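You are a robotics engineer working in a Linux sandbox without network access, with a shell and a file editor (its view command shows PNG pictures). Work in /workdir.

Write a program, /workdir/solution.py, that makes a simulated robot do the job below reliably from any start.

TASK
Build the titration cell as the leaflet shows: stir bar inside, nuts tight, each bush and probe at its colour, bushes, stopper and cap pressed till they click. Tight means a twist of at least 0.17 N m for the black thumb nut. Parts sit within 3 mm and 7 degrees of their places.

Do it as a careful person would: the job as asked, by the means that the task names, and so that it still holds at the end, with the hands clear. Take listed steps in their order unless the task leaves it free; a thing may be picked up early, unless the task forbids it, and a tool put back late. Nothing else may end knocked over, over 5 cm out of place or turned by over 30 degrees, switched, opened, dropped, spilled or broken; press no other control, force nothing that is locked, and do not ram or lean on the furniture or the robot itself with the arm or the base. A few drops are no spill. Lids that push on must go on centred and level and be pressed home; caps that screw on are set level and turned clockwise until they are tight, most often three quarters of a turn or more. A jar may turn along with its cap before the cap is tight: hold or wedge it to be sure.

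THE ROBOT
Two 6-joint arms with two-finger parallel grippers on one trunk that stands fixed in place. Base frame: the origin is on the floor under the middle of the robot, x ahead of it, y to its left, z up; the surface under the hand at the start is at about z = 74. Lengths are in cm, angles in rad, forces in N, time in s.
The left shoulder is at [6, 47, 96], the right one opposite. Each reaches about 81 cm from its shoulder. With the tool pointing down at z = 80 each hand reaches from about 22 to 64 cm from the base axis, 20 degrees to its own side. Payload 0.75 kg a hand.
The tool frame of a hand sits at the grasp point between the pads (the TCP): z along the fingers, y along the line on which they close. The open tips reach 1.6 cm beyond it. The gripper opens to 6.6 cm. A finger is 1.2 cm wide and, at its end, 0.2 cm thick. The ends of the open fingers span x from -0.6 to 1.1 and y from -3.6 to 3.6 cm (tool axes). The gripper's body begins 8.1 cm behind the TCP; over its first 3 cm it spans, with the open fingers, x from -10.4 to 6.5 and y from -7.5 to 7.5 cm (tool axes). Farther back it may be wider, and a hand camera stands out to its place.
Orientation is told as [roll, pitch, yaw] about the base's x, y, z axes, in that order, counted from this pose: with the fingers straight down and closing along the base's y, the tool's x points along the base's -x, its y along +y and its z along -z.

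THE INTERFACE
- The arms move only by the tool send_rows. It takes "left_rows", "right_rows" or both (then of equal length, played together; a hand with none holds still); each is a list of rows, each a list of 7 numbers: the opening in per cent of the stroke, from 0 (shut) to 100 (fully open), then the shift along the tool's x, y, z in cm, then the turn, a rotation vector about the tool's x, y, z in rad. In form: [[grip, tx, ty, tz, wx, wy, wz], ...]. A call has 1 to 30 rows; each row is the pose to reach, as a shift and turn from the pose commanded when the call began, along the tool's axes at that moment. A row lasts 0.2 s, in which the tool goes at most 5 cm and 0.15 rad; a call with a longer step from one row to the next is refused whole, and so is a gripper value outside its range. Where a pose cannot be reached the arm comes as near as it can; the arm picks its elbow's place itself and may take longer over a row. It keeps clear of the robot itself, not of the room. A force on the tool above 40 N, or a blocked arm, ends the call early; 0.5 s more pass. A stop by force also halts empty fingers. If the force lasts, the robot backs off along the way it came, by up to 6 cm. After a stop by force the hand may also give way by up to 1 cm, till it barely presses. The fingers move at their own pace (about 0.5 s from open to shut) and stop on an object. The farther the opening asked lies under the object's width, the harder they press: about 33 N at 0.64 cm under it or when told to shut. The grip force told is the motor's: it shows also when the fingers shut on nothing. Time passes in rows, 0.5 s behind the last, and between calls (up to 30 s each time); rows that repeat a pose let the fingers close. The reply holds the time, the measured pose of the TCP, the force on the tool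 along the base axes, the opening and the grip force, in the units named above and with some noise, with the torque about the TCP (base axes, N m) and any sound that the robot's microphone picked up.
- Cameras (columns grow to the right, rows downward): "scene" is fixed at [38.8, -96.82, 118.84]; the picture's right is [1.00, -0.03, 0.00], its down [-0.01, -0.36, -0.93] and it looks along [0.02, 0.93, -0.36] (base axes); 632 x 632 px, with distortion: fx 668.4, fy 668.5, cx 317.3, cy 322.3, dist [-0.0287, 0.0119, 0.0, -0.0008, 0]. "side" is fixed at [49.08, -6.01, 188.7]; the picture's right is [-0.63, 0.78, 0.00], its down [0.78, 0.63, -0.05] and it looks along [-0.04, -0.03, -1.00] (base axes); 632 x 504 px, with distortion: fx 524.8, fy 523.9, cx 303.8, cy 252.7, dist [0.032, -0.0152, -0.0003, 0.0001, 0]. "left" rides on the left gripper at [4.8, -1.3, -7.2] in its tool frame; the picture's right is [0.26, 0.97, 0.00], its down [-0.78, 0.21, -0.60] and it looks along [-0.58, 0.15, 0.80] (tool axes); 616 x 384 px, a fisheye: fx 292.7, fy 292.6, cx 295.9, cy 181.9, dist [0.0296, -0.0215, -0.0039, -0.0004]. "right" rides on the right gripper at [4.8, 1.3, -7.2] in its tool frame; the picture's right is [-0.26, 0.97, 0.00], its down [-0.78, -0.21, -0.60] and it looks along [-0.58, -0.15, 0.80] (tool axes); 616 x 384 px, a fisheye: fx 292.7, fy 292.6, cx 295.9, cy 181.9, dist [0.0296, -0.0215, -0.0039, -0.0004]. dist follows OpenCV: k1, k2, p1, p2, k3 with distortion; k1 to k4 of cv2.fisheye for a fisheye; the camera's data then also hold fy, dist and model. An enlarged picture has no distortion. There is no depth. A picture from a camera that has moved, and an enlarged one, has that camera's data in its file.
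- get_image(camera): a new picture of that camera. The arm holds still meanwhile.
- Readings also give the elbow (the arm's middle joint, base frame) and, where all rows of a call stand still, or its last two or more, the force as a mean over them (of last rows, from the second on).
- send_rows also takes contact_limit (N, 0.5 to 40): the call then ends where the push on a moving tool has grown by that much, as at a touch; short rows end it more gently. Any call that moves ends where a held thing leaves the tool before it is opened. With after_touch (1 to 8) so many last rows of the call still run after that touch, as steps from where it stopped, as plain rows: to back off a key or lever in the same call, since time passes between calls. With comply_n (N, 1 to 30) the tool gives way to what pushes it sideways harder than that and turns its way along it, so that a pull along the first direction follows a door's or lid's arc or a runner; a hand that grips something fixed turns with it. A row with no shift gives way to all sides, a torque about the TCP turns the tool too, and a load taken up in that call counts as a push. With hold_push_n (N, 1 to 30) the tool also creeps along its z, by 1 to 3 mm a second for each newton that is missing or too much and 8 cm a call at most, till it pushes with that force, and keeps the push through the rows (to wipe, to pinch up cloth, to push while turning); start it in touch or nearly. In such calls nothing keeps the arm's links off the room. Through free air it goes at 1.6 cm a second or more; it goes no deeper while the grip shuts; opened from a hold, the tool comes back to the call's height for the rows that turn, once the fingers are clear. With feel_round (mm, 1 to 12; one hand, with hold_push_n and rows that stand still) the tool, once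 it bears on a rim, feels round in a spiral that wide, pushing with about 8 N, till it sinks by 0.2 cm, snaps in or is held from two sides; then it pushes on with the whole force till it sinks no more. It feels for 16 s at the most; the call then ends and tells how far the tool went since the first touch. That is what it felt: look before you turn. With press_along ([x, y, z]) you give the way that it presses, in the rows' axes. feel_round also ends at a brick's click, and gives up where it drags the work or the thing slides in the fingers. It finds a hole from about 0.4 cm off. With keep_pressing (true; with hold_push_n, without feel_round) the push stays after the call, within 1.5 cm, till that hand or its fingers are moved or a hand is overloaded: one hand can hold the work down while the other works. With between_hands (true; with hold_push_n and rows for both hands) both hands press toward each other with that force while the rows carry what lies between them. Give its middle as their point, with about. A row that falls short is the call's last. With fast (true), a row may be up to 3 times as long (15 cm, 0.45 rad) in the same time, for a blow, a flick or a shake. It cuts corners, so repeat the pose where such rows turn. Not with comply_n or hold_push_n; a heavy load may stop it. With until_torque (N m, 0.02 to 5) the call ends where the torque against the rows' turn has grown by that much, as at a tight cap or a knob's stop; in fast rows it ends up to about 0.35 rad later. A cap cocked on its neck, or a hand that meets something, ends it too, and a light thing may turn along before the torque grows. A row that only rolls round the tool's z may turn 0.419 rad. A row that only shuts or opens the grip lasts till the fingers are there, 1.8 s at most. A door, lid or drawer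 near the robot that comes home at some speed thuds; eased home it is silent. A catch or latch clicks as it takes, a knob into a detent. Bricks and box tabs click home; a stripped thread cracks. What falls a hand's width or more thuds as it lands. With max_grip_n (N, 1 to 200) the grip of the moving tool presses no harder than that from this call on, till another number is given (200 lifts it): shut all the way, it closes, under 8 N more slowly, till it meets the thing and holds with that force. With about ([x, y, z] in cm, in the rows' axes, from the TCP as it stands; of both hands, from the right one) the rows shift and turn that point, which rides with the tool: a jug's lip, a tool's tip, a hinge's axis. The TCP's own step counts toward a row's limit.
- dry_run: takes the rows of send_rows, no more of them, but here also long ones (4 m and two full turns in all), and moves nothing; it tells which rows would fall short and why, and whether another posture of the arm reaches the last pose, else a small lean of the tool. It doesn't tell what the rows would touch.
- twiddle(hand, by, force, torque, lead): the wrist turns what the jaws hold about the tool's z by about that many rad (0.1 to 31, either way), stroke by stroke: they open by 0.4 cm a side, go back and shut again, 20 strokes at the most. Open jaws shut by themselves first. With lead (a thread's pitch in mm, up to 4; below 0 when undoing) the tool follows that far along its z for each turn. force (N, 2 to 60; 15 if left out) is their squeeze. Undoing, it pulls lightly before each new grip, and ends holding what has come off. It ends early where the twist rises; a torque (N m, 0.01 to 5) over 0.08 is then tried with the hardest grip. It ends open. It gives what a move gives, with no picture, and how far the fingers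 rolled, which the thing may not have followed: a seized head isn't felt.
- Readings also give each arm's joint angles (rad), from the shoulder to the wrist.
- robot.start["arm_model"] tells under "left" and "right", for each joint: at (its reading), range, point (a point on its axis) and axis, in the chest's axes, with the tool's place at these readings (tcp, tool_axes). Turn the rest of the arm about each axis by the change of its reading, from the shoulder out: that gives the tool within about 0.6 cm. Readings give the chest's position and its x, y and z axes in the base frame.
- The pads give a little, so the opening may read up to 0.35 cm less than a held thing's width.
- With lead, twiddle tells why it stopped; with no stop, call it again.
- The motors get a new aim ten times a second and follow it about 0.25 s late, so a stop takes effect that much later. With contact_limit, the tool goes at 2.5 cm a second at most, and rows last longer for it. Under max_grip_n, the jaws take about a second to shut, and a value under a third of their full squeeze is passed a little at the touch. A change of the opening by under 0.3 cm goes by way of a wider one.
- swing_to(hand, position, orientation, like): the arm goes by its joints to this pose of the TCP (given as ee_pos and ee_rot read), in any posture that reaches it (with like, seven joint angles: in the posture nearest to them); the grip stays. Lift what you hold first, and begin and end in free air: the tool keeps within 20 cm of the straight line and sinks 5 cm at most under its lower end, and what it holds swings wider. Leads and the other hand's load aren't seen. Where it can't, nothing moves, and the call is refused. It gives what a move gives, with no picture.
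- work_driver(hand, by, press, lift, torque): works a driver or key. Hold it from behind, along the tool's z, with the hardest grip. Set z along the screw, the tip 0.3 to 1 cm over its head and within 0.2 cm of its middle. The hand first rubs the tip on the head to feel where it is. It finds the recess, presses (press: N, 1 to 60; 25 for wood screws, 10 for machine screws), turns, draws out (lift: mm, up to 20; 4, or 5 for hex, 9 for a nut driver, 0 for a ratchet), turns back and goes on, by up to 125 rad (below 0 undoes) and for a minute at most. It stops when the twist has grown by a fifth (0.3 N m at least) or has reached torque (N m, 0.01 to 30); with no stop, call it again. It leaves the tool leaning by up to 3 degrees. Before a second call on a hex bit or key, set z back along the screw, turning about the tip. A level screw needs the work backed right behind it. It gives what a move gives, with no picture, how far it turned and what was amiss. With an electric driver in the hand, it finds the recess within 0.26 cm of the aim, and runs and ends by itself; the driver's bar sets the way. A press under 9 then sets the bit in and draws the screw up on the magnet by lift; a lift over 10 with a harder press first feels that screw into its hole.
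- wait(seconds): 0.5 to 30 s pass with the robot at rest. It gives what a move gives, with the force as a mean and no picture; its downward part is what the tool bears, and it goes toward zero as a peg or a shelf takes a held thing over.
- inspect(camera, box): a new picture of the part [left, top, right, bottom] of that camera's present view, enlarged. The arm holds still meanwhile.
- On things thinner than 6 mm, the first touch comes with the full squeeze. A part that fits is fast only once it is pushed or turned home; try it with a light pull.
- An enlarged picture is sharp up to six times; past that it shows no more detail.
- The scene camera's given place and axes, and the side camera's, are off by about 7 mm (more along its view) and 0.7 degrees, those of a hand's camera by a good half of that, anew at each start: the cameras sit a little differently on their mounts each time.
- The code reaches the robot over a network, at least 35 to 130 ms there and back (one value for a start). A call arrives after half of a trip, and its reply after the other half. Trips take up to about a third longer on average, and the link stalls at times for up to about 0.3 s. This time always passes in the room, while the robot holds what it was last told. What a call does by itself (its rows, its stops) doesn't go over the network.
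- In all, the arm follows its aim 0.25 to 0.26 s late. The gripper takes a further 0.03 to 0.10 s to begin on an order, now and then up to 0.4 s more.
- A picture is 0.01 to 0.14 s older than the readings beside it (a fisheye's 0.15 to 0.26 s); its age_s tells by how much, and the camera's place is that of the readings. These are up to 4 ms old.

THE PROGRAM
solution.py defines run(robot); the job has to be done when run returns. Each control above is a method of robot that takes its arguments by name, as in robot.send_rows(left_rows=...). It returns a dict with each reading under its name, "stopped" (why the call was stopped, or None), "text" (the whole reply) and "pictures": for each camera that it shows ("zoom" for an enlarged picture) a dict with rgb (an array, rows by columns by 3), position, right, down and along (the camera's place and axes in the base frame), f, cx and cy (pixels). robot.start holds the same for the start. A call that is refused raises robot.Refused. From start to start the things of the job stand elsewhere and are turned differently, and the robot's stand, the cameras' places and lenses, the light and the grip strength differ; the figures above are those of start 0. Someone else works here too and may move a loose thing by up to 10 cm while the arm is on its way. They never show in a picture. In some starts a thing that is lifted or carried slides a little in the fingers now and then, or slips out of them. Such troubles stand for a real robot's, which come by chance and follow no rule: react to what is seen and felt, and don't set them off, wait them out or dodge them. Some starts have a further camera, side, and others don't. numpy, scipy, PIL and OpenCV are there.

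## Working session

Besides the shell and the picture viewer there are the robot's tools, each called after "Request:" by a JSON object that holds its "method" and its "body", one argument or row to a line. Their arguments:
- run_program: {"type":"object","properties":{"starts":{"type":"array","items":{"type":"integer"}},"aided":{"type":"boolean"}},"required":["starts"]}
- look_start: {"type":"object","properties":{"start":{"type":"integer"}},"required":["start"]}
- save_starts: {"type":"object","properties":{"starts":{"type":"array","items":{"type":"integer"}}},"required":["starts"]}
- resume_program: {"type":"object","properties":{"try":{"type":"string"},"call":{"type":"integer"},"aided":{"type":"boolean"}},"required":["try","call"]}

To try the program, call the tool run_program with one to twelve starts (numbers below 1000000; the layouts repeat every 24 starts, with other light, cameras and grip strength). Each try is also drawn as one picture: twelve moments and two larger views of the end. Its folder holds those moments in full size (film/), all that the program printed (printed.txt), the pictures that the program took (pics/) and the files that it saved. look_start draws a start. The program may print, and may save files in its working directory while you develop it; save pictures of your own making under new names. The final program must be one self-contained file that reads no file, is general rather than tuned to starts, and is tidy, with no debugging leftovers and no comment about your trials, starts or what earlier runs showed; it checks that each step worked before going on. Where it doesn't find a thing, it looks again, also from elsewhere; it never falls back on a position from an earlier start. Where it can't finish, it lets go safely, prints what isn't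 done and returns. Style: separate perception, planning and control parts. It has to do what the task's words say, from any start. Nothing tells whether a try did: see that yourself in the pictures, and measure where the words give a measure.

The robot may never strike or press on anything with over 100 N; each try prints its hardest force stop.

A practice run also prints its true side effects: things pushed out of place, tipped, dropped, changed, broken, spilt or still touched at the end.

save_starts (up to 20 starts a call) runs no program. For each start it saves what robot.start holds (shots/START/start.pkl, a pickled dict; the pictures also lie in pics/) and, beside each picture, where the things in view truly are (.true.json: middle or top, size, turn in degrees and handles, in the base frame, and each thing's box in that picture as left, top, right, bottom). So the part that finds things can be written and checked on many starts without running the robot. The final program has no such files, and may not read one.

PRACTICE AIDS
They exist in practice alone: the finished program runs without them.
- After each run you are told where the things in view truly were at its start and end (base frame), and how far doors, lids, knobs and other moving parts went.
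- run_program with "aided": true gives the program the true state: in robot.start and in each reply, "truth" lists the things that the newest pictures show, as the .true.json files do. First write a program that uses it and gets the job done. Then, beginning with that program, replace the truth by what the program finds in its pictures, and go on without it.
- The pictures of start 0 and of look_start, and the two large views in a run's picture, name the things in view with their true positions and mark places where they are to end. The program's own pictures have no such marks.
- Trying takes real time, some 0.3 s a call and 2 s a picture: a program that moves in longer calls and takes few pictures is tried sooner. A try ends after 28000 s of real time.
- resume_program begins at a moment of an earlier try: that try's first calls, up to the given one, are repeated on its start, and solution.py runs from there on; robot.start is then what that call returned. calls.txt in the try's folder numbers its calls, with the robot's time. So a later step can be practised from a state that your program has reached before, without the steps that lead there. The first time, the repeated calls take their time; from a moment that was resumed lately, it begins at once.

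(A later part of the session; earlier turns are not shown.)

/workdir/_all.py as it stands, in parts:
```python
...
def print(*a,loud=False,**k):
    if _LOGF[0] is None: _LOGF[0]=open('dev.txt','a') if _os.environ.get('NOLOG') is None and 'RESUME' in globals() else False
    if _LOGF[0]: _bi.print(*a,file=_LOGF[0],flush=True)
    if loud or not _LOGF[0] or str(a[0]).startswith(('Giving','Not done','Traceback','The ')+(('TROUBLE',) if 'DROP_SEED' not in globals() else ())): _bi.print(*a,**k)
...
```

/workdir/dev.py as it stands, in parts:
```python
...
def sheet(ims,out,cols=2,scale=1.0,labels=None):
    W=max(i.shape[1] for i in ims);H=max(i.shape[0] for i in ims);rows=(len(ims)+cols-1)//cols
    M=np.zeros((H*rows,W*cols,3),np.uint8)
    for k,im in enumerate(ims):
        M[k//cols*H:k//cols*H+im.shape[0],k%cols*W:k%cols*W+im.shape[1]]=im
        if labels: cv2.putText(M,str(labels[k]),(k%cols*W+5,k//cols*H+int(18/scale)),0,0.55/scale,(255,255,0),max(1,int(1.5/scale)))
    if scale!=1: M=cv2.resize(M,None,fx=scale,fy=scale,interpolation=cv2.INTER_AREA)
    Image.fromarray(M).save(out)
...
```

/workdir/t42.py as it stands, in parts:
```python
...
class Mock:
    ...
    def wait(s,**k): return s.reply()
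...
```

Request:
{"method": "run_program", "body": {
  "starts": [276,277,278,279,280,281,282,283,284,285,286,287]
}}

```text
start 276: the program ran to its end; ended at 1334 s after 831 calls; force stops 0; side effects: none; picture: runs/048_start276/film.png
truly, at the start (base frame, cm): long stir bar middle [38.3, 19.4, 74.5], turned 76.0 degrees; cell lid middle [59.7, 28.4, 75.5], turned -97.0 degrees; blue electrode middle [66.0, -22.9, 79.8], turned -97.0 degrees; yellow temperature probe middle [61.3, -19.8, 79.4], turned -97.0 degrees; red dosing tip middle [60.8, -24.8, 79.6], turned -97.0 degrees; green gas frit middle [66.6, -17.9, 79.4], turned -97.0 degrees; orange drying tube middle [65.4, -27.9, 81.3], turned -97.0 degrees; black thumb nut middle [35.4, 24.5, 74.7], turned -22.0 degrees; black thumb nut middle [41.8, 10.7, 74.7], turned 125.0 degrees; blue port bush middle [33.6, 20.1, 75.1], turned -117.0 degrees; yellow port bush middle [47.3, 20.0, 75.1], turned -80.0 degrees; red port bush middle [39.3, -5.6, 75.1], turned -30.0 degrees; green port bush middle [54.7, -17.5, 75.1], turned -10.0 degrees; orange port bush middle [53.5, 14.9, 75.1], turned -163.0 degrees; orange drying tube cap middle [49.7, -17.4, 74.6], turned -10.0 degrees; purple stopper middle [37.0, 3.0, 75.5], turned 86.0 degrees
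truly, at the end (base frame, cm): long stir bar middle [53.0, 0.0, 78.3], turned -45.0 degrees; cell lid middle [53.1, -0.1, 85.5], turned -90.0 degrees; blue electrode middle [56.4, 0.0, 85.2], turned -62.0 degrees; yellow temperature probe middle [54.1, -3.2, 84.8], turned -65.0 degrees; red dosing tip middle [50.4, -2.0, 85.0], turned -39.0 degrees; green gas frit middle [50.5, 1.9, 84.8], turned -66.0 degrees; orange drying tube middle [54.1, 3.1, 86.7], turned -56.0 degrees; black thumb nut middle [54.4, -7.8, 85.8], turned -28.0 degrees; black thumb nut middle [54.4, 7.8, 85.7], turned 14.0 degrees; blue port bush middle [56.4, -0.1, 85.1], turned -86.0 degrees; yellow port bush middle [54.1, -3.2, 85.1], turned -109.0 degrees; red port bush middle [50.4, -2.0, 85.1], turned -43.0 degrees; green port bush middle [50.4, 1.9, 85.1], turned 20.0 degrees; orange port bush middle [54.1, 3.1, 85.1], turned 153.0 degrees; orange drying tube cap middle [54.1, 3.1, 90.3], turned -12.0 degrees; purple stopper middle [53.1, -0.1, 87.1], turned 71.0 degrees

start 277: the program ran to its end; ended at 1353 s after 825 calls; force stops 0; side effects: none; picture: runs/048_start277/film.png
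truly, at the start (base frame, cm): long stir bar middle [36.0, 5.3, 74.5], turned -80.0 degrees; cell lid middle [56.8, 20.3, 75.5], turned -92.0 degrees; blue electrode middle [56.2, -20.5, 79.8], turned -116.0 degrees; yellow temperature probe middle [52.8, -16.1, 79.4], turned -116.0 degrees; red dosing tip middle [50.6, -20.6, 79.6], turned -116.0 degrees; green gas frit middle [58.4, -16.1, 79.4], turned -116.0 degrees; orange drying tube middle [54.0, -25.0, 81.3], turned -116.0 degrees; black thumb nut middle [28.1, 25.7, 74.7], turned -17.0 degrees; black thumb nut middle [34.4, 16.7, 74.7], turned -52.0 degrees; blue port bush middle [39.2, 30.4, 75.1], turned 146.0 degrees; yellow port bush middle [27.7, 10.2, 75.1], turned -114.0 degrees; red port bush middle [35.8, -8.5, 75.1], turned 8.0 degrees; green port bush middle [36.8, -23.6, 75.1], turned -6.0 degrees; orange port bush middle [45.6, 19.9, 75.1], turned 62.0 degrees; orange drying tube cap middle [41.2, -31.5, 74.6], turned -34.0 degrees; purple stopper middle [27.2, -11.7, 75.5], turned 44.0 degrees
truly, at the end (base frame, cm): long stir bar middle [48.0, 0.2, 78.3], turned -90.0 degrees; cell lid middle [48.0, 0.0, 85.5], turned -90.0 degrees; blue electrode middle [51.3, 0.0, 85.2], turned -99.0 degrees; yellow temperature probe middle [49.0, -3.2, 84.8], turned -107.0 degrees; red dosing tip middle [45.3, -1.9, 85.0], turned -86.0 degrees; green gas frit middle [45.3, 2.0, 84.8], turned -93.0 degrees; orange drying tube middle [49.0, 3.1, 86.7], turned -109.0 degrees; black thumb nut middle [49.4, 7.8, 85.7], turned -54.0 degrees; black thumb nut middle [49.4, -7.8, 85.8], turned -29.0 degrees; blue port bush middle [51.3, 0.0, 85.1], turned 147.0 degrees; yellow port bush middle [49.0,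 -3.2, 85.1], turned -158.0 degrees; red port bush middle [45.3, -2.0, 85.1], turned 8.0 degrees; green port bush middle [45.3, 1.9, 85.1], turned -21.0 degrees; orange port bush middle [49.0, 3.1, 85.1], turned 30.0 degrees; orange drying tube cap middle [49.1, 3.1, 90.3], turned -12.0 degrees; purple stopper middle [48.0, 0.0, 87.1], turned 105.0 degrees

start 278: the program ran to its end; ended at 1337 s after 846 calls; force stops 0; side effects: none; picture: runs/048_start278/film.png
truly, at the start (base frame, cm): long stir bar middle [36.8, -14.2, 74.5], turned -117.0 degrees; cell lid middle [57.8, 11.0, 75.5], turned 88.0 degrees; blue electrode middle [58.2, -30.9, 79.8], turned -126.0 degrees; yellow temperature probe middle [55.6, -25.9, 79.4], turned -126.0 degrees; red dosing tip middle [52.7, -29.9, 79.6], turned -126.0 degrees; green gas frit middle [61.1, -26.8, 79.4], turned -126.0 degrees; orange drying tube middle [55.2, -34.9, 81.3], turned -126.0 degrees; black thumb nut middle [34.2, 11.0, 74.7], turned 138.0 degrees; black thumb nut middle [40.6, 5.4, 74.7], turned -147.0 degrees; blue port bush middle [41.7, 14.4, 75.1], turned -63.0 degrees; yellow port bush middle [35.7, -0.1, 75.1], turned -90.0 degrees; red port bush middle [42.0, -16.3, 75.1], turned -117.0 degrees; green port bush middle [35.5, -38.8, 75.1], turned -160.0 degrees; orange port bush middle [37.8, -8.8, 75.1], turned 36.0 degrees; orange drying tube cap middle [37.6, -48.8, 74.6], turned -130.0 degrees; purple stopper middle [33.4, -34.9, 75.5], turned -161.0 degrees
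truly, at the end (base frame, cm): long stir bar middle [53.2, -10.2, 78.3], turned -87.0 degrees; cell lid middle [53.0, -9.9, 85.5], turned -90.0 degrees; blue electrode middle [56.4, -9.9, 85.2], turned -109.0 degrees; yellow temperature probe middle [54.1, -13.1, 84.8], turned -114.0 degrees; red dosing tip middle [50.3, -11.8, 85.0], turned -99.0 degrees; green gas frit middle [50.4, -7.9, 84.8], turned -115.0 degrees; orange drying tube middle [54.1, -6.7, 86.7], turned -99.0 degrees; black thumb nut middle [54.4, -17.8, 85.8], turned 109.0 degrees; black thumb nut middle [54.4, -2.2, 85.7], turned 110.0 degrees; blue port bush middle [56.3, -9.9, 85.1], turned -109.0 degrees; yellow port bush middle [54.0, -13.1, 85.1], turned -89.0 degrees; red port bush middle [50.3, -11.9, 85.1], turned -117.0 degrees; green port bush middle [50.4, -8.0, 85.1], turned -162.0 degrees; orange port bush middle [54.1, -6.8, 85.1], turned 7.0 degrees; orange drying tube cap middle [54.1, -6.7, 90.3], turned -91.0 degrees; purple stopper middle [53.0, -9.9, 87.1], turned -146.0 degrees

start 279: the program ran to its end; ended at 1287 s after 793 calls; force stops 0; side effects: none; picture: runs/048_start279/film.png
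truly, at the start (base frame, cm): long stir bar middle [29.9, 24.1, 74.5], turned -106.0 degrees; cell lid middle [54.3, 36.6, 75.5], turned 107.0 degrees; blue electrode middle [59.3, -9.1, 79.8], turned -114.0 degrees; yellow temperature probe middle [55.7, -4.8, 79.4], turned -114.0 degrees; red dosing tip middle [53.7, -9.3, 79.6], turned -114.0 degrees; green gas frit middle [61.3, -4.5, 79.4], turned -114.0 degrees; orange drying tube middle [57.3, -13.6, 81.3], turned -114.0 degrees; black thumb nut middle [27.5, 40.2, 74.7], turned 49.0 degrees; black thumb nut middle [29.6, 32.7, 74.7], turned -34.0 degrees; blue port bush middle [50.6, 22.4, 75.1], turned -87.0 degrees; yellow port bush middle [37.8, 28.7, 75.1], turned 76.0 degrees; red port bush middle [46.3, -5.4, 75.1], turned -15.0 degrees; green port bush middle [54.2, -29.7, 75.1], turned 41.0 degrees; orange port bush middle [31.9, 12.3, 75.1], turned 23.0 degrees; orange drying tube cap middle [39.5, -19.8, 74.6], turned 74.0 degrees; purple stopper middle [36.4, -2.6, 75.5], turned -84.0 degrees
truly, at the end (base frame, cm): long stir bar middle [47.8, 10.1, 78.3], turned -86.0 degrees; cell lid middle [48.0, 9.9, 85.5], turned -90.0 degrees; blue electrode middle [51.3, 9.9, 85.2], turned -71.0 degrees; yellow temperature probe middle [49.0, 6.8, 84.8], turned -99.0 degrees; red dosing tip middle [45.3, 8.0, 85.0], turned -117.0 degrees; green gas frit middle [45.3, 11.9, 84.8], turned -120.0 degrees; orange drying tube middle [48.9, 13.1, 86.7], turned -97.0 degrees; black thumb nut middle [49.4, 17.8, 85.7], turned 64.0 degrees; black thumb nut middle [49.4, 2.2, 85.7], turned 52.0 degrees; blue port bush middle [51.3, 9.9, 85.1], turned -42.0 degrees; yellow port bush middle [49.0, 6.8,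 85.1], turned 47.0 degrees; red port bush middle [45.3, 8.0, 85.1], turned 16.0 degrees; green port bush middle [45.3, 11.9, 85.1], turned 70.0 degrees; orange port bush middle [49.0, 13.1, 85.1], turned 24.0 degrees; orange drying tube cap middle [48.9, 13.1, 90.3], turned 107.0 degrees; purple stopper middle [48.0, 9.9, 87.1], turned -70.0 degrees

start 280: the program ran to its end; ended at 1419 s after 898 calls; force stops 0; side effects: none; picture: runs/048_start280/film.png
truly, at the start (base frame, cm): long stir bar middle [38.0, 5.5, 74.5], turned -149.0 degrees; cell lid middle [58.0, 14.5, 75.5], turned -92.0 degrees; blue electrode middle [62.8, -30.6, 79.8], turned -104.0 degrees; yellow temperature probe middle [58.6, -27.0, 79.4], turned -104.0 degrees; red dosing tip middle [57.4, -31.9, 79.6], turned -104.0 degrees; green gas frit middle [64.0, -25.8, 79.4], turned -104.0 degrees; orange drying tube middle [61.6, -35.5, 81.3], turned -104.0 degrees; black thumb nut middle [47.6, 15.1, 74.7], turned 45.0 degrees; black thumb nut middle [33.8, 14.6, 74.7], turned -147.0 degrees; blue port bush middle [42.6, 11.6, 75.1], turned 66.0 degrees; yellow port bush middle [43.8, 20.4, 75.1], turned -169.0 degrees; red port bush middle [48.6, -29.1, 75.1], turned -5.0 degrees; green port bush middle [52.0, -41.1, 75.1], turned -171.0 degrees; orange port bush middle [57.0, 1.4, 75.1], turned 151.0 degrees; orange drying tube cap middle [39.1, -40.5, 74.6], turned 77.0 degrees; purple stopper middle [34.8, -9.4, 75.5], turned 7.0 degrees
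truly, at the end (base frame, cm): long stir bar middle [53.1, -10.2, 78.3], turned -90.0 degrees; cell lid middle [53.0, -9.9, 85.5], turned -90.0 degrees; blue electrode middle [56.3, -10.0, 85.2], turned -92.0 degrees; yellow temperature probe middle [54.0, -13.0, 84.8], turned -82.0 degrees; red dosing tip middle [50.3, -11.9, 85.0], turned -113.0 degrees; green gas frit middle [50.4, -8.0, 84.8], turned -82.0 degrees; orange drying tube middle [54.0, -6.8, 86.7], turned -73.0 degrees; black thumb nut middle [54.4, -2.2, 85.7], turned -56.0 degrees; black thumb nut middle [54.4, -17.8, 85.8], turned 126.0 degrees; blue port bush middle [56.3, -9.9, 85.1], turned 33.0 degrees; yellow port bush middle [54.0, -13.1, 85.1], turned 143.0 degrees; red port bush middle [50.3, -11.9, 85.1], turned 24.0 degrees; green port bush middle [50.3, -8.0, 85.1], turned -157.0 degrees; orange port bush middle [54.0, -6.8, 85.1], turned -146.0 degrees; orange drying tube cap middle [54.0, -6.8, 90.3], turned 108.0 degrees; purple stopper middle [53.0, -9.9, 87.1], turned 8.0 degrees

start 281: the program ran to its end; ended at 1540 s after 946 calls; force stops 0; side effects: none; picture: runs/048_start281/film.png
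truly, at the start (base frame, cm): long stir bar middle [38.8, -14.9, 74.5], turned 164.0 degrees; cell lid middle [56.1, 23.1, 75.5], turned 92.0 degrees; blue electrode middle [57.4, -23.5, 79.8], turned -59.0 degrees; yellow temperature probe middle [51.8, -23.9, 79.4], turned -59.0 degrees; red dosing tip middle [54.4, -28.2, 79.6], turned -59.0 degrees; green gas frit middle [54.9, -19.2, 79.4], turned -59.0 degrees; orange drying tube middle [60.0, -27.8, 81.3], turned -59.0 degrees; black thumb nut middle [33.3, 10.8, 74.7], turned 13.0 degrees; black thumb nut middle [32.2, 25.5, 74.7], turned -45.0 degrees; blue port bush middle [45.7, 23.0, 75.1], turned 7.0 degrees; yellow port bush middle [28.5, 10.0, 75.1], turned 153.0 degrees; red port bush middle [34.3, -13.7, 75.1], turned -92.0 degrees; green port bush middle [47.0, -37.8, 75.1], turned -107.0 degrees; orange port bush middle [39.3, 9.5, 75.1], turned -82.0 degrees; orange drying tube cap middle [37.8, -29.2, 74.6], turned 135.0 degrees; purple stopper middle [38.4, -33.7, 75.5], turned -10.0 degrees
truly, at the end (base frame, cm): long stir bar middle [48.0, -4.8, 78.3], turned 90.0 degrees; cell lid middle [48.0, -5.0, 85.5], turned -90.0 degrees; blue electrode middle [51.2, -5.0, 85.2], turned -46.0 degrees; yellow temperature probe middle [49.0, -8.2, 84.8], turned -41.0 degrees; red dosing tip middle [45.3, -6.9, 85.0], turned -49.0 degrees; green gas frit middle [45.2, -3.0, 84.8], turned -40.0 degrees; orange drying tube middle [49.0, -1.9, 86.7], turned -22.0 degrees; black thumb nut middle [49.4, 2.8, 85.7], turned -57.0 degrees; black thumb nut middle [49.4, -12.8, 85.7], turned -113.0 degrees; blue port bush middle [51.3, -5.0, 85.1], turned 6.0 degrees; yellow port bush middle [49.0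, -8.1, 85.1], turned 125.0 degrees; red port bush middle [45.3, -6.9, 85.1], turned -108.0 degrees; green port bush middle [45.3, -3.1, 85.1], turned -124.0 degrees; orange port bush middle [49.0, -1.9, 85.1], turned -87.0 degrees; orange drying tube cap middle [49.0, -1.9, 90.3], turned 157.0 degrees; purple stopper middle [48.0, -5.0, 87.1], turned 20.0 degrees
Trying again: the lid has slipped
Trying again: stopped (left hand): the held thing left the tool; the commanded pose is now the measured one
Trying again: the lid has slipped
Trying again: stopped (left hand): the held thing left the tool; the commanded pose is now the measured one
Trying again: the orange bush is not where it was

start 282: the program ran to its end; ended at 1299 s after 781 calls; force stops 0; side effects: none; picture: runs/048_start282/film.png
truly, at the start (base frame, cm): long stir bar middle [29.5, -7.5, 74.5], turned -95.0 degrees; cell lid middle [52.7, 19.6, 75.5], turned 17.0 degrees; blue electrode middle [50.4, -37.9, 79.8], turned -109.0 degrees; yellow temperature probe middle [46.5, -33.9, 79.4], turned -109.0 degrees; red dosing tip middle [44.9, -38.7, 79.6], turned -109.0 degrees; green gas frit middle [52.1, -33.2, 79.4], turned -109.0 degrees; orange drying tube middle [48.8, -42.7, 81.3], turned -109.0 degrees; black thumb nut middle [26.0, 13.9, 74.7], turned 164.0 degrees; black thumb nut middle [29.4, 4.8, 74.7], turned 104.0 degrees; blue port bush middle [39.5, 19.6, 75.1], turned 163.0 degrees; yellow port bush middle [43.6, 2.8, 75.1], turned 7.0 degrees; red port bush middle [42.8, -23.4, 75.1], turned 98.0 degrees; green port bush middle [30.1, -38.6, 75.1], turned 110.0 degrees; orange port bush middle [29.1, -2.3, 75.1], turned -176.0 degrees; orange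 drying tube cap middle [27.9, -46.9, 74.6], turned 134.0 degrees; purple stopper middle [30.7, -34.1, 75.5], turned 121.0 degrees
truly, at the end (base frame, cm): long stir bar middle [43.1, -10.0, 78.3], turned -87.0 degrees; cell lid middle [43.0, -10.0, 85.5], turned -90.0 degrees; blue electrode middle [46.4, -10.0, 85.2], turned -88.0 degrees; yellow temperature probe middle [44.0, -13.2, 84.8], turned -78.0 degrees; red dosing tip middle [40.3, -12.0, 85.0], turned -101.0 degrees; green gas frit middle [40.4, -8.1, 84.8], turned -74.0 degrees; orange drying tube middle [44.0, -6.9, 86.7], turned -65.0 degrees; black thumb nut middle [44.4, -17.8, 85.7], turned 76.0 degrees; black thumb nut middle [44.4, -2.2, 85.7], turned -24.0 degrees; blue port bush middle [46.3, -10.1, 85.1], turned 179.0 degrees; yellow port bush middle [44.0, -13.2, 85.1], turned 66.0 degrees; red port bush middle [40.3, -11.9, 85.1], turned 144.0 degrees; green port bush middle [40.3, -8.1, 85.1], turned 110.0 degrees; orange port bush middle [44.0, -6.9, 85.1], turned -146.0 degrees; orange drying tube cap middle [44.0, -6.9, 90.3], turned -63.0 degrees; purple stopper middle [43.0, -10.0, 87.1], turned 136.0 degrees

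start 283: the program ran to its end; ended at 1426 s after 888 calls; force stops 0; side effects: none; picture: runs/048_start283/film.png
truly, at the start (base frame, cm): long stir bar middle [31.2, -9.3, 74.5], turned -97.0 degrees; cell lid middle [59.1, 14.9, 75.5], turned -83.0 degrees; blue electrode middle [59.1, -29.7, 79.8], turned -87.0 degrees; yellow temperature probe middle [54.0, -27.5, 79.4], turned -87.0 degrees; red dosing tip middle [54.3, -32.5, 79.6], turned -87.0 degrees; green gas frit middle [58.9, -24.7, 79.4], turned -87.0 degrees; orange drying tube middle [59.4, -34.7, 81.3], turned -87.0 degrees; black thumb nut middle [35.4, 11.2, 74.7], turned 30.0 degrees; black thumb nut middle [34.0, -2.1, 74.7], turned 75.0 degrees; blue port bush middle [40.8, 12.7, 75.1], turned 89.0 degrees; yellow port bush middle [45.0, 11.2, 75.1], turned -119.0 degrees; red port bush middle [32.5, -13.8, 75.1], turned -162.0 degrees; green port bush middle [46.2, -26.3, 75.1], turned -18.0 degrees; orange port bush middle [40.0, 6.2, 75.1], turned 130.0 degrees; orange drying tube cap middle [38.9, -27.0, 74.6], turned 163.0 degrees; purple stopper middle [27.2, -22.9, 75.5], turned -159.0 degrees
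truly, at the end (base frame, cm): long stir bar middle [48.0, -10.0, 78.3], turned -80.0 degrees; cell lid middle [48.0, -10.0, 85.5], turned -90.0 degrees; blue electrode middle [51.3, -10.1, 85.2], turned -66.0 degrees; yellow temperature probe middle [49.0, -13.2, 84.8], turned -65.0 degrees; red dosing tip middle [45.3, -12.0, 85.0], turned -60.0 degrees; green gas frit middle [45.4, -8.1, 84.8], turned -80.0 degrees; orange drying tube middle [49.0, -6.9, 86.7], turned -50.0 degrees; black thumb nut middle [49.4, -17.8, 85.7], turned -28.0 degrees; black thumb nut middle [49.4, -2.2, 85.7], turned -32.0 degrees; blue port bush middle [51.3, -10.1, 85.1], turned 60.0 degrees; yellow port bush middle [49.1, -13.2, 85.1], turned -61.0 degrees; red port bush middle [45.4, -12.0, 85.1], turned -146.0 degrees; green port bush middle [45.4, -8.1, 85.1], turned -34.0 degrees; orange port bush middle [49.1, -6.9, 85.1], turned 117.0 degrees; orange drying tube cap middle [49.0, -6.9, 90.3], turned -157.0 degrees; purple stopper middle [48.0, -10.0, 87.1], turned 141.0 degrees

start 284: the program ran to its end; ended at 1432 s after 920 calls; force stops 0; side effects: none; picture: runs/048_start284/film.png
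truly, at the start (base frame, cm): long stir bar middle [42.2, 1.4, 74.5], turned -66.0 degrees; cell lid middle [61.1, 18.4, 75.5], turned -90.0 degrees; blue electrode middle [57.4, -27.8, 79.8], turned -73.0 degrees; yellow temperature probe middle [51.9, -26.9, 79.4], turned -73.0 degrees; red dosing tip middle [53.4, -31.7, 79.6], turned -73.0 degrees; green gas frit middle [55.9, -23.1, 79.4], turned -73.0 degrees; orange drying tube middle [58.9, -32.6, 81.3], turned -73.0 degrees; black thumb nut middle [38.2, 24.2, 74.7], turned -157.0 degrees; black thumb nut middle [41.2, 16.5, 74.7], turned -132.0 degrees; blue port bush middle [34.2, 11.3, 75.1], turned -148.0 degrees; yellow port bush middle [52.7, 8.1, 75.1], turned 115.0 degrees; red port bush middle [40.1, -9.1, 75.1], turned -75.0 degrees; green port bush middle [44.6, -32.0, 75.1], turned 34.0 degrees; orange port bush middle [44.3, 9.1, 75.1], turned 135.0 degrees; orange drying tube cap middle [34.6, -27.6, 74.6], turned 13.0 degrees; purple stopper middle [31.9, -19.7, 75.5], turned 26.0 degrees
truly, at the end (base frame, cm): long stir bar middle [53.1, -5.3, 78.3], turned -90.0 degrees; cell lid middle [52.9, -5.0, 85.5], turned -90.0 degrees; blue electrode middle [56.2, -5.1, 85.2], turned -37.0 degrees; yellow temperature probe middle [53.9, -8.2, 84.8], turned -68.0 degrees; red dosing tip middle [50.3, -7.0, 85.0], turned -37.0 degrees; green gas frit middle [50.3, -3.1, 84.8], turned -50.0 degrees; orange drying tube middle [54.0, -2.0, 86.7], turned -59.0 degrees; black thumb nut middle [54.4, -12.8, 85.7], turned 151.0 degrees; black thumb nut middle [54.4, 2.8, 85.7], turned 85.0 degrees; blue port bush middle [56.2, -5.1, 85.1], turned 152.0 degrees; yellow port bush middle [53.9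, -8.2, 85.1], turned 100.0 degrees; red port bush middle [50.3, -7.0, 85.1], turned -70.0 degrees; green port bush middle [50.3, -3.1, 85.1], turned 19.0 degrees; orange port bush middle [54.0, -1.9, 85.1], turned 136.0 degrees; orange drying tube cap middle [54.0, -2.0, 90.3], turned 30.0 degrees; purple stopper middle [52.9, -5.0, 87.1], turned -1.0 degrees

start 285: the program ran to its end; ended at 1412 s after 874 calls; force stops 0; side effects: none; picture: runs/048_start285/film.png
truly, at the start (base frame, cm): long stir bar middle [37.2, 15.0, 74.5], turned -174.0 degrees; cell lid middle [56.8, 22.6, 75.5], turned 69.0 degrees; blue electrode middle [54.7, -25.8, 79.8], turned -100.0 degrees; yellow temperature probe middle [50.3, -22.4, 79.4], turned -100.0 degrees; red dosing tip middle [49.3, -27.3, 79.6], turned -100.0 degrees; green gas frit middle [55.6, -20.8, 79.4], turned -100.0 degrees; orange drying tube middle [53.8, -30.7, 81.3], turned -100.0 degrees; black thumb nut middle [34.6, 28.2, 74.7], turned 12.0 degrees; black thumb nut middle [34.2, 21.3, 74.7], turned -50.0 degrees; blue port bush middle [45.5, 26.1, 75.1], turned -146.0 degrees; yellow port bush middle [40.4, 27.5, 75.1], turned 149.0 degrees; red port bush middle [34.7, -9.6, 75.1], turned 123.0 degrees; green port bush middle [30.7, -29.1, 75.1], turned 132.0 degrees; orange port bush middle [42.7, 19.7, 75.1], turned 113.0 degrees; orange drying tube cap middle [39.3, -20.7, 74.6], turned 135.0 degrees; purple stopper middle [34.8, -4.4, 75.5], turned -138.0 degrees
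truly, at the end (base frame, cm): long stir bar middle [48.0, 0.0, 78.3], turned -94.0 degrees; cell lid middle [48.0, -0.1, 85.5], turned -90.0 degrees; blue electrode middle [51.3, 0.0, 85.2], turned -91.0 degrees; yellow temperature probe middle [49.1, -3.2, 84.8], turned -83.0 degrees; red dosing tip middle [45.4, -2.0, 85.0], turned -97.0 degrees; green gas frit middle [45.3, 1.9, 84.8], turned -72.0 degrees; orange drying tube middle [48.9, 3.1, 86.7], turned -56.0 degrees; black thumb nut middle [49.4, -7.8, 85.8], turned 32.0 degrees; black thumb nut middle [49.4, 7.8, 85.7], turned -125.0 degrees; blue port bush middle [51.3, 0.0, 85.1], turned -146.0 degrees; yellow port bush middle [49.0, -3.2, 85.1], turned 169.0 degrees; red port bush middle [45.3, -2.0, 85.1], turned 167.0 degrees; green port bush middle [45.3, 1.9, 85.1], turned 11.0 degrees; orange port bush middle [49.0, 3.1, 85.1], turned 98.0 degrees; orange drying tube cap middle [48.9, 3.1, 90.3], turned 136.0 degrees; purple stopper middle [48.0, -0.1, 87.1], turned -137.0 degrees
Trying again: the yellow bush is not where it was

start 286: the program ran to its end; ended at 1304 s after 820 calls; force stops 0; side effects: none; picture: runs/048_start286/film.png
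truly, at the start (base frame, cm): long stir bar middle [35.3, 14.6, 74.5], turned -53.0 degrees; cell lid middle [57.0, 30.9, 75.5], turned -58.0 degrees; blue electrode middle [55.4, -23.8, 79.8], turned -72.0 degrees; yellow temperature probe middle [49.8, -23.0, 79.4], turned -72.0 degrees; red dosing tip middle [51.4, -27.7, 79.6], turned -72.0 degrees; green gas frit middle [53.8, -19.0, 79.4], turned -72.0 degrees; orange drying tube middle [56.9, -28.5, 81.3], turned -72.0 degrees; black thumb nut middle [35.8, 23.9, 74.7], turned 144.0 degrees; black thumb nut middle [31.7, 30.0, 74.7], turned 17.0 degrees; blue port bush middle [30.5, 17.9, 75.1], turned 160.0 degrees; yellow port bush middle [42.9, 24.7, 75.1], turned -61.0 degrees; red port bush middle [42.5, -13.4, 75.1], turned 44.0 degrees; green port bush middle [41.4, -19.8, 75.1], turned 95.0 degrees; orange port bush middle [33.2, 7.1, 75.1], turned -79.0 degrees; orange drying tube cap middle [40.7, -29.0, 74.6], turned -47.0 degrees; purple stopper middle [31.5, -10.8, 75.5], turned 163.0 degrees
truly, at the end (base frame, cm): long stir bar middle [48.1, 0.1, 78.3], turned -40.0 degrees; cell lid middle [48.0, 0.1, 85.5], turned -90.0 degrees; blue electrode middle [51.3, 0.1, 85.2], turned -50.0 degrees; yellow temperature probe middle [49.0, -3.0, 84.8], turned -46.0 degrees; red dosing tip middle [45.3, -1.9, 85.0], turned -27.0 degrees; green gas frit middle [45.3, 2.0, 84.8], turned -57.0 degrees; orange drying tube middle [49.0, 3.2, 86.7], turned -28.0 degrees; black thumb nut middle [49.4, 7.8, 85.7], turned 64.0 degrees; black thumb nut middle [49.4, -7.8, 85.7], turned 17.0 degrees; blue port bush middle [51.3, 0.1, 85.1], turned -138.0 degrees; yellow port bush middle [49.0, -3.1,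 85.1], turned -79.0 degrees; red port bush middle [45.3, -1.9, 85.1], turned 55.0 degrees; green port bush middle [45.3, 2.0, 85.1], turned 122.0 degrees; orange port bush middle [49.0, 3.2, 85.1], turned -79.0 degrees; orange drying tube cap middle [49.0, 3.2, 90.3], turned -28.0 degrees; purple stopper middle [48.0, 0.1, 87.1], turned -168.0 degrees
Trying again: the green bush is not where it was

start 287: the program ran to its end; ended at 1269 s after 775 calls; force stops 0; side effects: none; picture: runs/048_start287/film.png
truly, at the start (base frame, cm): long stir bar middle [28.2, 23.0, 74.5], turned 69.0 degrees; cell lid middle [49.6, 18.9, 75.5], turned 155.0 degrees; blue electrode middle [53.7, -22.6, 79.8], turned -64.0 degrees; yellow temperature probe middle [48.2, -22.5, 79.4], turned -64.0 degrees; red dosing tip middle [50.3, -27.0, 79.6], turned -64.0 degrees; green gas frit middle [51.6, -18.1, 79.4], turned -64.0 degrees; orange drying tube middle [55.9, -27.1, 81.3], turned -64.0 degrees; black thumb nut middle [23.7, 28.9, 74.7], turned 55.0 degrees; black thumb nut middle [34.7, 24.9, 74.7], turned 167.0 degrees; blue port bush middle [32.9, 33.2, 75.1], turned -131.0 degrees; yellow port bush middle [32.2, 11.1, 75.1], turned -148.0 degrees; red port bush middle [33.1, -7.8, 75.1], turned 128.0 degrees; green port bush middle [36.9, -18.6, 75.1], turned 163.0 degrees; orange port bush middle [26.1, 8.2, 75.1], turned 111.0 degrees; orange drying tube cap middle [25.0, -34.9, 74.6], turned 73.0 degrees; purple stopper middle [31.9, -12.2, 75.5], turned -140.0 degrees
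truly, at the end (base frame, cm): long stir bar middle [43.0, 0.0, 78.3], turned 90.0 degrees; cell lid middle [43.0, -0.1, 85.5], turned -90.0 degrees; blue electrode middle [46.3, -0.1, 85.2], turned -46.0 degrees; yellow temperature probe middle [44.0, -3.3, 84.8], turned -54.0 degrees; red dosing tip middle [40.4, -2.0, 85.0], turned -1.0 degrees; green gas frit middle [40.4, 1.9, 84.8], turned -38.0 degrees; orange drying tube middle [44.0, 3.1, 86.7], turned -21.0 degrees; black thumb nut middle [44.4, -7.8, 85.8], turned 63.0 degrees; black thumb nut middle [44.4, 7.8, 85.7], turned -24.0 degrees; blue port bush middle [46.3, -0.1, 85.1], turned -131.0 degrees; yellow port bush middle [44.0, -3.2, 85.1], turned -132.0 degrees; red port bush middle [40.3, -2.0, 85.1], turned 114.0 degrees; green port bush middle [40.3, 1.9, 85.1], turned 130.0 degrees; orange port bush middle [44.0, 3.0, 85.1], turned 52.0 degrees; orange drying tube cap middle [44.0, 3.1, 90.3], turned -2.0 degrees; purple stopper middle [43.0, -0.1, 87.1], turned -125.0 degrees
```

```bash
cd /workdir; cmp solution.py bak/solution_final_048.py && echo same; cat runs/048_start281/printed.txt; grep -n " wait" runs/048_start281/calls.txt; sed -n 60,215p runs/048_start281/calls.txt | awk '{printf "%s:%s:%s ", $1,$2,$4}'; echo; ls runs/048_start281/pics | grep png | sort -n | sed -n 22,90p | tr '\n' ' '
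```

```text
same
Trying again: the lid has slipped
Trying again: stopped (left hand): the held thing left the tool; the commanded pose is now the measured one
Trying again: the lid has slipped
Trying again: stopped (left hand): the held thing left the tool; the commanded pose is now the measured one
Trying again: the orange bush is not where it was
128:128 187.5 s wait
130:130 190.5 s wait
150:150 216.7 s wait
152:152 219.6 s wait
578:578 1040.5 s wait
60:90.4:swing_to 61:91.9:send_rows 62:92.9:send_rows 63:93.0:inspect 64:94.5:send_rows 65:95.5:send_rows 66:96.5:send_rows 67:97.8:send_rows 68:99.5:send_rows 69:101.2:swing_to 70:102.7:send_rows 71:104.3:send_rows 72:105.5:send_rows 73:106.5:send_rows 74:107.8:send_rows 75:115.5:send_rows 76:118.9:swing_to 77:120.3:send_rows 78:121.3:send_rows 79:121.4:inspect 80:122.9:send_rows 81:124.0:send_rows 82:125.0:send_rows 83:126.2:send_rows 84:128.5:send_rows 85:130.3:swing_to 86:131.3:send_rows 87:133.5:send_rows 88:134.5:send_rows 89:135.5:send_rows 90:136.5:send_rows 91:138.2:send_rows 92:139.7:swing_to 93:140.7:send_rows 94:141.9:send_rows 95:142.0:get_image 96:143.6:swing_to 97:144.6:send_rows 98:144.7:get_image 99:146.9:swing_to 100:147.9:send_rows 101:148.0:get_image 102:151.9:swing_to 103:153.2:send_rows 104:155.3:swing_to 105:156.5:send_rows 106:157.5:send_rows 107:157.6:inspect 108:159.2:send_rows 109:160.2:send_rows 110:161.3:send_rows 111:162.5:send_rows 112:164.0:send_rows 113:166.5:swing_to 114:167.8:send_rows 115:169.4:send_rows 116:170.6:send_rows 117:171.6:send_rows 118:173.0:send_rows 119:175.0:send_rows 120:177.9:swing_to 121:179.5:send_rows 122:180.5:send_rows 123:180.6:inspect 124:182.1:send_rows 125:183.2:send_rows 126:184.2:send_rows 127:185.4:send_rows 128:187.5:wait 129:188.4:swing_to 130:190.5:wait 131:191.5:send_rows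 132:193.6:swing_to 133:194.6:send_rows 134:196.3:send_rows 135:196.4:get_image 136:197.9:swing_to 137:199.0:send_rows 138:199.1:get_image 139:201.3:swing_to 140:202.3:send_rows 141:202.4:get_image 142:207.3:swing_to 143:208.5:send_rows 144:209.7:send_rows 145:209.8:inspect 146:211.3:send_rows 147:212.3:send_rows 148:213.3:send_rows 149:214.5:send_rows 150:216.7:wait 151:217.5:swing_to 152:219.6:wait 153:220.6:send_rows 154:222.7:swing_to 155:223.7:send_rows 156:226.5:send_rows 157:226.6:get_image 158:228.2:swing_to 159:229.2:send_rows 160:229.3:get_image 161:231.5:swing_to 162:232.5:send_rows 163:232.6:get_image 164:237.1:swing_to 165:238.3:send_rows 166:239.3:send_rows 167:239.4:inspect 168:241.0:send_rows 169:242.0:send_rows 170:243.0:send_rows 171:244.2:send_rows 172:247.3:send_rows 173:249.3:swing_to 174:250.8:send_rows 175:250.9:inspect 176:251.0:inspect 177:253.2:send_rows 178:254.2:send_rows 179:255.3:send_rows 180:256.5:send_rows 181:257.7:send_rows 182:259.1:send_rows 183:260.4:send_rows 184:261.6:send_rows 185:262.6:send_rows 186:264.0:send_rows 187:264.1:inspect 188:264.2:inspect 189:266.9:send_rows 190:269.0:swing_to 191:270.0:send_rows 192:273.2:swing_to 193:274.2:send_rows 194:276.7:swing_to 195:277.9:send_rows 196:278.9:send_rows 197:279.1:inspect 198:280.6:send_rows 199:281.6:send_rows 200:282.9:send_rows 201:284.2:send_rows 202:286.3:swing_to 203:287.8:send_rows 204:289.3:send_rows 205:291.4:swing_to 206:292.5:send_rows 207:295.1:send_rows 208:296.2:swing_to 209:297.5:send_rows 210:299.7:swing_to 211:300.8:send_rows 212:300.9:inspect 213:300.9:inspect 214:303.2:send_rows 215:304.3:send_rows 
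066_right.png 069_right.png 074_zoom.png 094_zoom.png 113_right.png 116_right.png 120_right.png 127_zoom.png 145_zoom.png 159_left.png 162_left.png 165_left.png 170_zoom.png 183_left.png 186_left.png 190_left.png 194_zoom.png 203_zoom.png 204_zoom.png 216_zoom.png 217_zoom.png 227_zoom.png 243_zoom.png 244_zoom.png 258_zoom.png 259_zoom.png 267_zoom.png 286_zoom.png 294_zoom.png 295_zoom.png 303_zoom.png 304_zoom.png 310_zoom.png 311_zoom.png 375_zoom.png 376_zoom.png 569_zoom.png 570_zoom.png 578_zoom.png 579_zoom.png 623_zoom.png 624_zoom.png 631_zoom.png 639_left.png 642_left.png 646_left.png 650_zoom.png 658_zoom.png 659_zoom.png 671_zoom.png 672_zoom.png 677_zoom.png 687_zoom.png 688_zoom.png 701_zoom.png 702_zoom.png 709_zoom.png 721_zoom.png 722_zoom.png 730_zoom.png 731_zoom.png 739_zoom.png 755_zoom.png 756_zoom.png 770_zoom.png 771_zoom.png 776_zoom.png 784_zoom.png 785_zoom.png 
```

View /workdir/runs/048_start281/film.png

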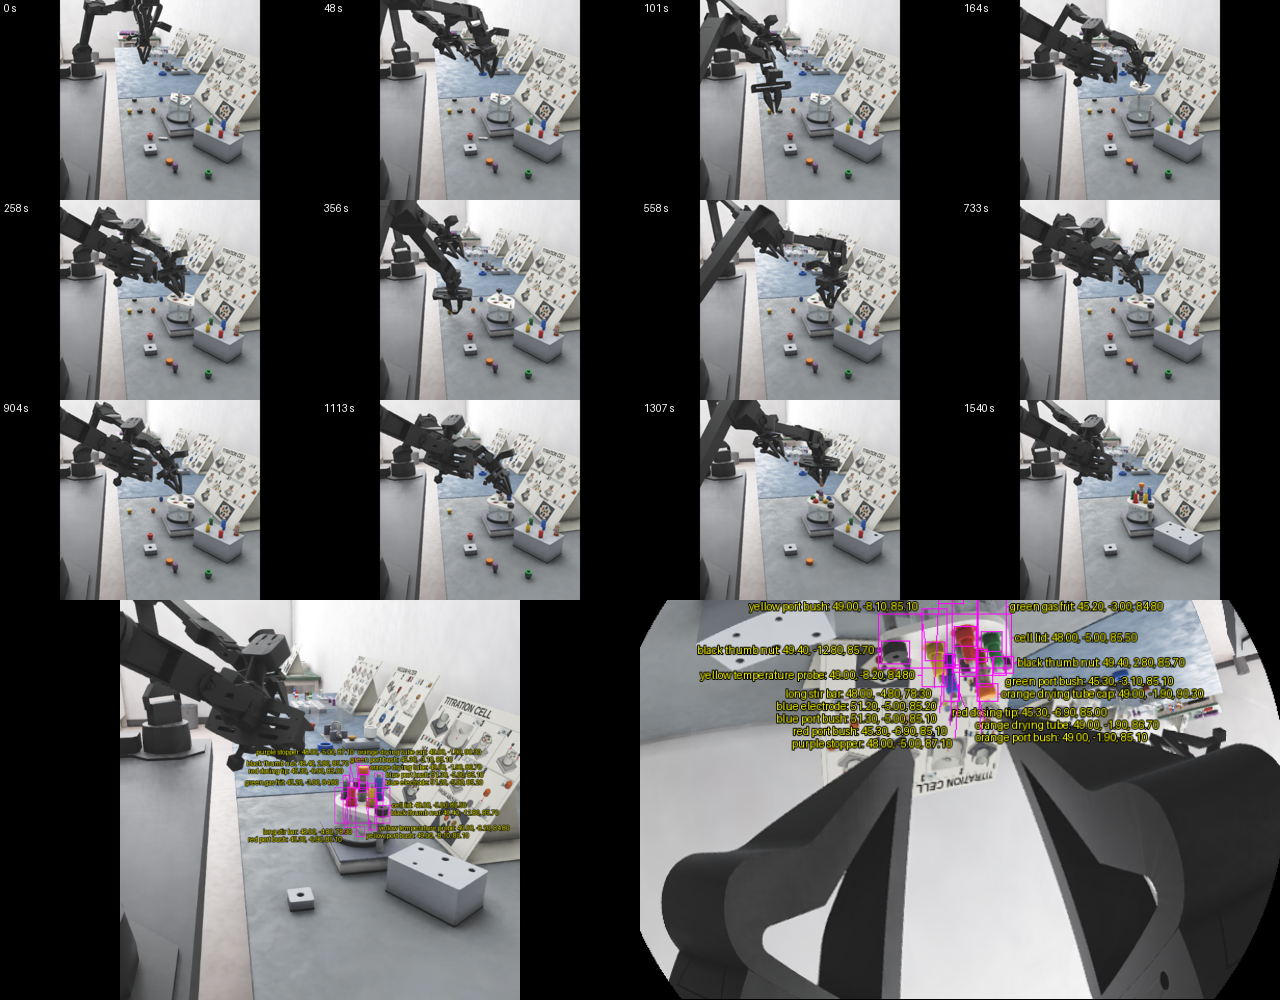

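```bash
cd /workdir; python3 - <<'E'
import glob,numpy as np,cv2
from PIL import Image
from dev import sheet
d='runs/048_start281/pics/'
sel=['127_zoom','145_zoom','159_left','162_left','170_zoom','183_left','186_left','194_zoom','203_zoom']
ims=[np.array(Image.open(d+f+'.png').convert('RGB'))[::-1,::-1] for f in sel]
ims=[cv2.resize(im,None,fx=min(500/im.shape[1],380/im.shape[0]),fy=min(500/im.shape[1],380/im.shape[0]),interpolation=cv2.INTER_AREA) for im in ims]
sheet(ims,'v/a.png',3,1.0,sel)
E
sed -n 100,135p src/b_things.py; sed -n 135,280p src/b_things.py | grep -n "class Part" -A75
```

```text
        self.length = self.shape.hull.corners[:, 2].max()
        self.mark = UP * np.mean(self.band)
        self.spin_slack = {0: 0.0, 1: 0.09, 6: 0.35}[self.sides]    # how far a look may err in spin
        if self.stands:
            self.rests["upright"] = Pose()
        if self.sides != 1:
            self.rests["lying"] = laid(self.shape)
        if self.stands and self.sides != 1:
            self.rests["overturned"] = Pose(UP * self.length, rot_y(np.pi))
        self.first_rest = next(iter(self.rests))    # the way in which it is laid out

    def centred(self, rest):
        """Its pose in a way to rest, with the middle of its band over the origin."""
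        return self.rests[rest].shifted(-self.rests[rest](self.mark) * [1, 1, 0])


def bush_kind(colour):
    shape = stack((rod(0.77, 0, SPIGOT), HUE[colour]), (rod(0.99, SPIGOT, BUSH_TOP), HUE[colour]))
    return Kind(shape, colour, (SPIGOT + 0.55, BUSH_TOP), 1.98, SPIGOT, clicks=True)


def tipped(radius, length):
    return [(radius - 0.08, 0.0), (radius, 0.12), (radius, length)]


def probe_kind(colour, shaft, shaft_radius, radius, body, pin, pin_radius, sides=0, core=None):
    """A probe; core is the profile of what shows inside a shaft of glass."""
    top = shaft + body
    shape = Shape(0.15).lathe(tipped(shaft_radius, shaft), EITHER, ends=(True, False),
                              solid=not core)
    if core:
        shape.lathe(core, EITHER).glass.append(slab(circle(shaft_radius, 16), 0.0, shaft))
    if sides:
        shape.prism(circle(radius, sides), shaft, top - 0.1, HUE[colour])
    else:
        shape.lathe(rod(radius, shaft, top, 0.1), HUE[colour])
39:class Part(Body):
40-    """A loose part, and the seat on another body where it belongs."""
41-
42-    def __init__(self, name, kind, host, seat):
43-        super().__init__(name, kind.shape)
44-        self.kind, self.host, self.seat = kind, host, Pose(seat)
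45-        self.fitted, self.last_seen = False, None
46-        self.leg = None         # the leg of its way that was last begun
47-        self.misses = 0         # how often it would not go into its seat
48-        self.tried = []         # the tool poses in which it could not be taken
49-        self.mirages = []       # the places where it seemed to be, but was not on a closer look
50-
51-    def lose(self, near):
52-        self.pose, self.last_seen, self.fitted = None, near, False
53-
54-    def doubt(self):
55-        self.mirages.append(self.middle)
56-        self.lose(self.middle)
57-
58-    def vain_looks(self, point):
59-        return sum(flat_distance(point, mirage) < 2.0 for mirage in self.mirages)
60-
61-    @property
62-    def home(self):
63-        return self.host.pose @ self.seat
64-
65-    def home_for(self, pose):
66-        """Of the poses in which it sits right, the one nearest to a pose."""
67-        home, sides = self.home, self.kind.sides
68-        spin = (home.inverse() @ pose.turned(rot_between(pose.axis, home.axis), pose.p)).yaw
69-        return home.spun(spin - wrap(spin * sides) / sides if sides else spin)
70-
71-    def height_of(self, pose):
72-        """How far over its seat it is at a pose."""
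73-        return self.home.inverse()(pose.p)[2]
74-
75-    @property
76-    def is_started(self):
77-        """Whether it stands in the mouth of its seat, or deeper."""
78-        local = self.home.inverse() @ self.pose
79-        if self.kind is BAR:
80-            middle = local(BAR.mark)
81-            return np.hypot(*middle[:2]) < VESSEL_RADIUS and middle[2] < 1.0
82-        mouth = local(UP * (self.kind.entry - local.p[2]))
83-        return (local.p[2] < self.kind.entry - 0.1 and local.tilt < 0.2
84-                and np.hypot(*mouth[:2]) < 0.3)
85-
86-    @property
87-    def is_down(self):
88-        """Whether it sits as deep in its seat as pushing takes it."""
89-        corners = self.shape.hull.corners
90-        rise = (self.home.inverse() @ self.pose)(corners)[:, 2] - corners[:, 2]
91-        leeway = 0.35 if self.kind is LID else 0.18
92-        return self.is_started and rise.max() < self.kind.thread + leeway
93-
94-
95-def parts_list(cell):
96-    """The parts, grouped by the leaflet's steps and in their order."""
97-    bar = Part("stir bar", BAR, cell, UP * VESSEL_FLOOR)
98-    lid = Part("lid", LID, cell, UP * POST_TOP)
99-    nuts = [Part(f"{side} thumb nut", NUT, cell, [*at, POST_TOP + LID_TOP])
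100-            for side, at in zip(("left", "right"), STUDS)]
101-    bushes = {colour: Part(f"{colour} bush", kind, lid, [*PORTS[colour], LID_TOP - SPIGOT])
102-              for colour, kind in BUSHES.items()}
103-    stopper = Part("stopper", STOPPER, lid, UP * (BOSS_TOP - STEM))
104-    probes = {colour: Part(f"{colour} probe", kind, bushes[colour], UP * (BUSH_TOP - kind.entry))
105-              for colour, kind in PROBES.items()}
106-    cap = Part("cap", CAP, probes["orange"], UP * (PROBES["orange"].length - CAP.entry))
107-    return [[bar], [lid], nuts, list(bushes.values()), [stopper], list(probes.values()), [cap]]
108-
109-
110-# The gripper, in tool axes.
111-STROKE = 6.6
112-FINGERTIP = np.array([0.38, 0.0, 1.63])
113-PAD = np.array([FINGERTIP[0], 0.0, 0.75])
114-FINGER_TIP = np.array([[0.87, 0.22], [-0.11, 0.22], [-0.11, 0.0], [0.87, 0.0]])
```

View /workdir/v/a.png

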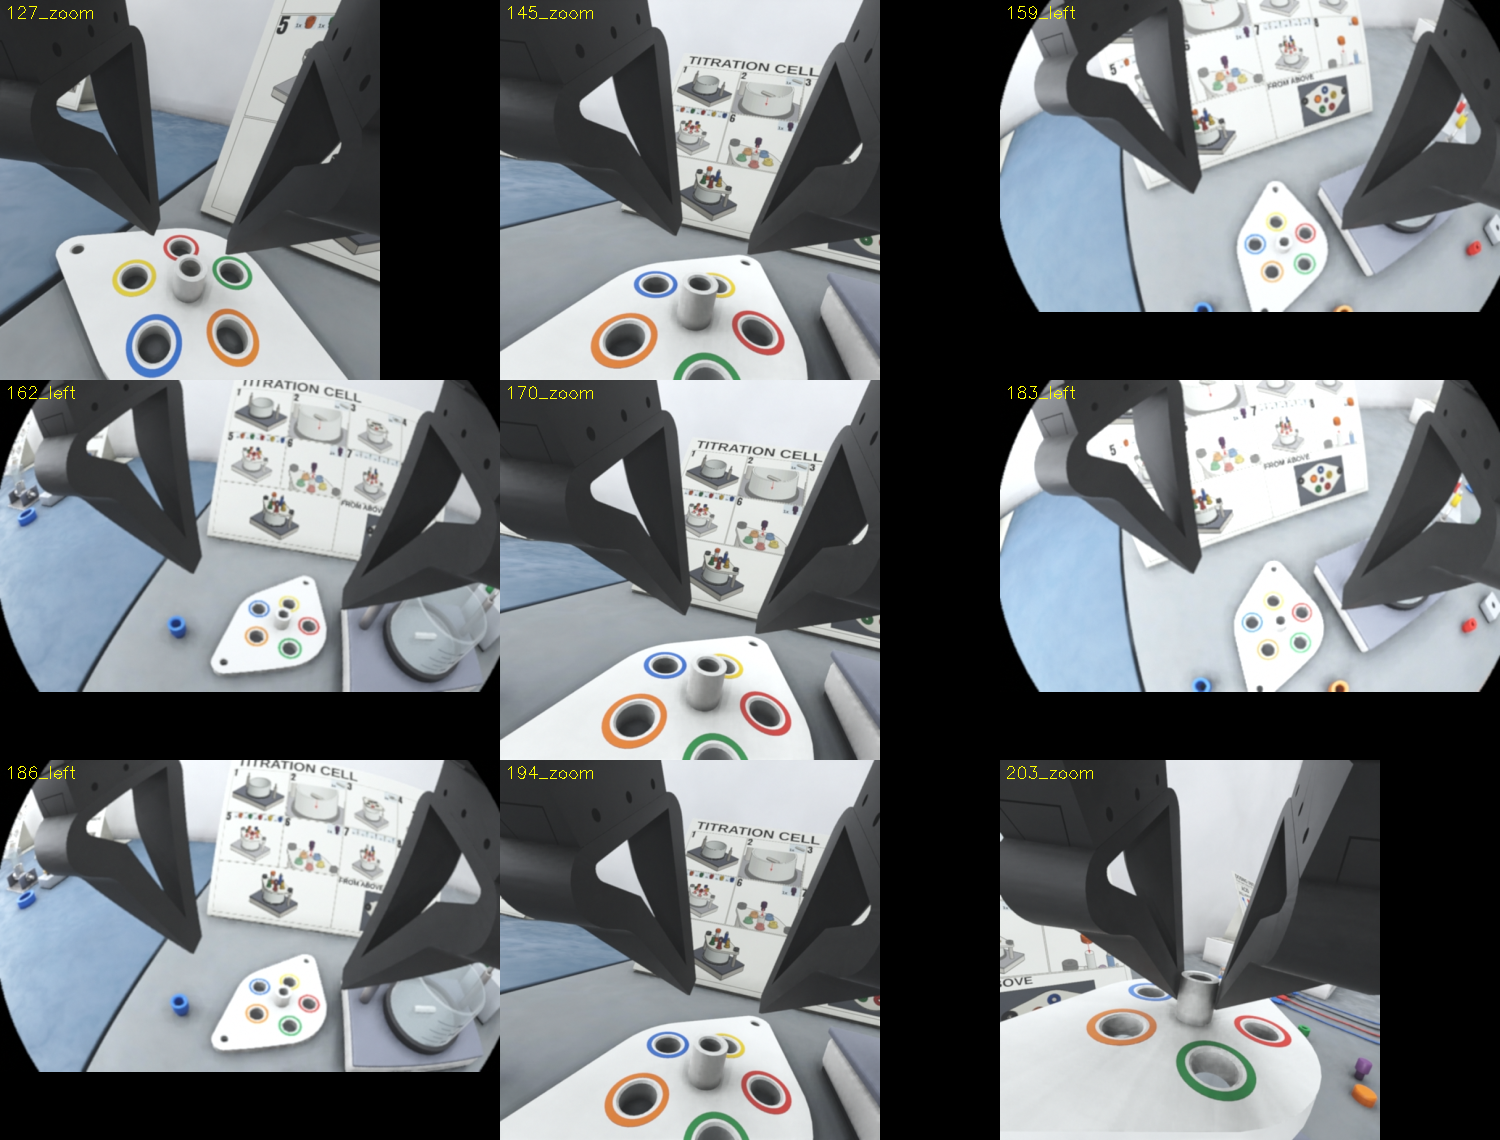

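```bash
cd /workdir; cat > solution.py <<'E'
def run(robot):
    print(robot.start["text"])
    for t in robot.start.get("truth") or []:
        if "lid" in t["name"]: print(t)
    for k in range(2):
        r = robot.wait(seconds=0.75)
        print({k: r[k] for k in ("left_gripper_width", "left_gripper_force", "left_ee_pos", "stopped")}, r.get("heard"))
    r = robot.get_image(camera="left")
    for t in r.get("truth") or []:
        if "lid" in t["name"]: print(t)
E
```

```text
(no output)
```

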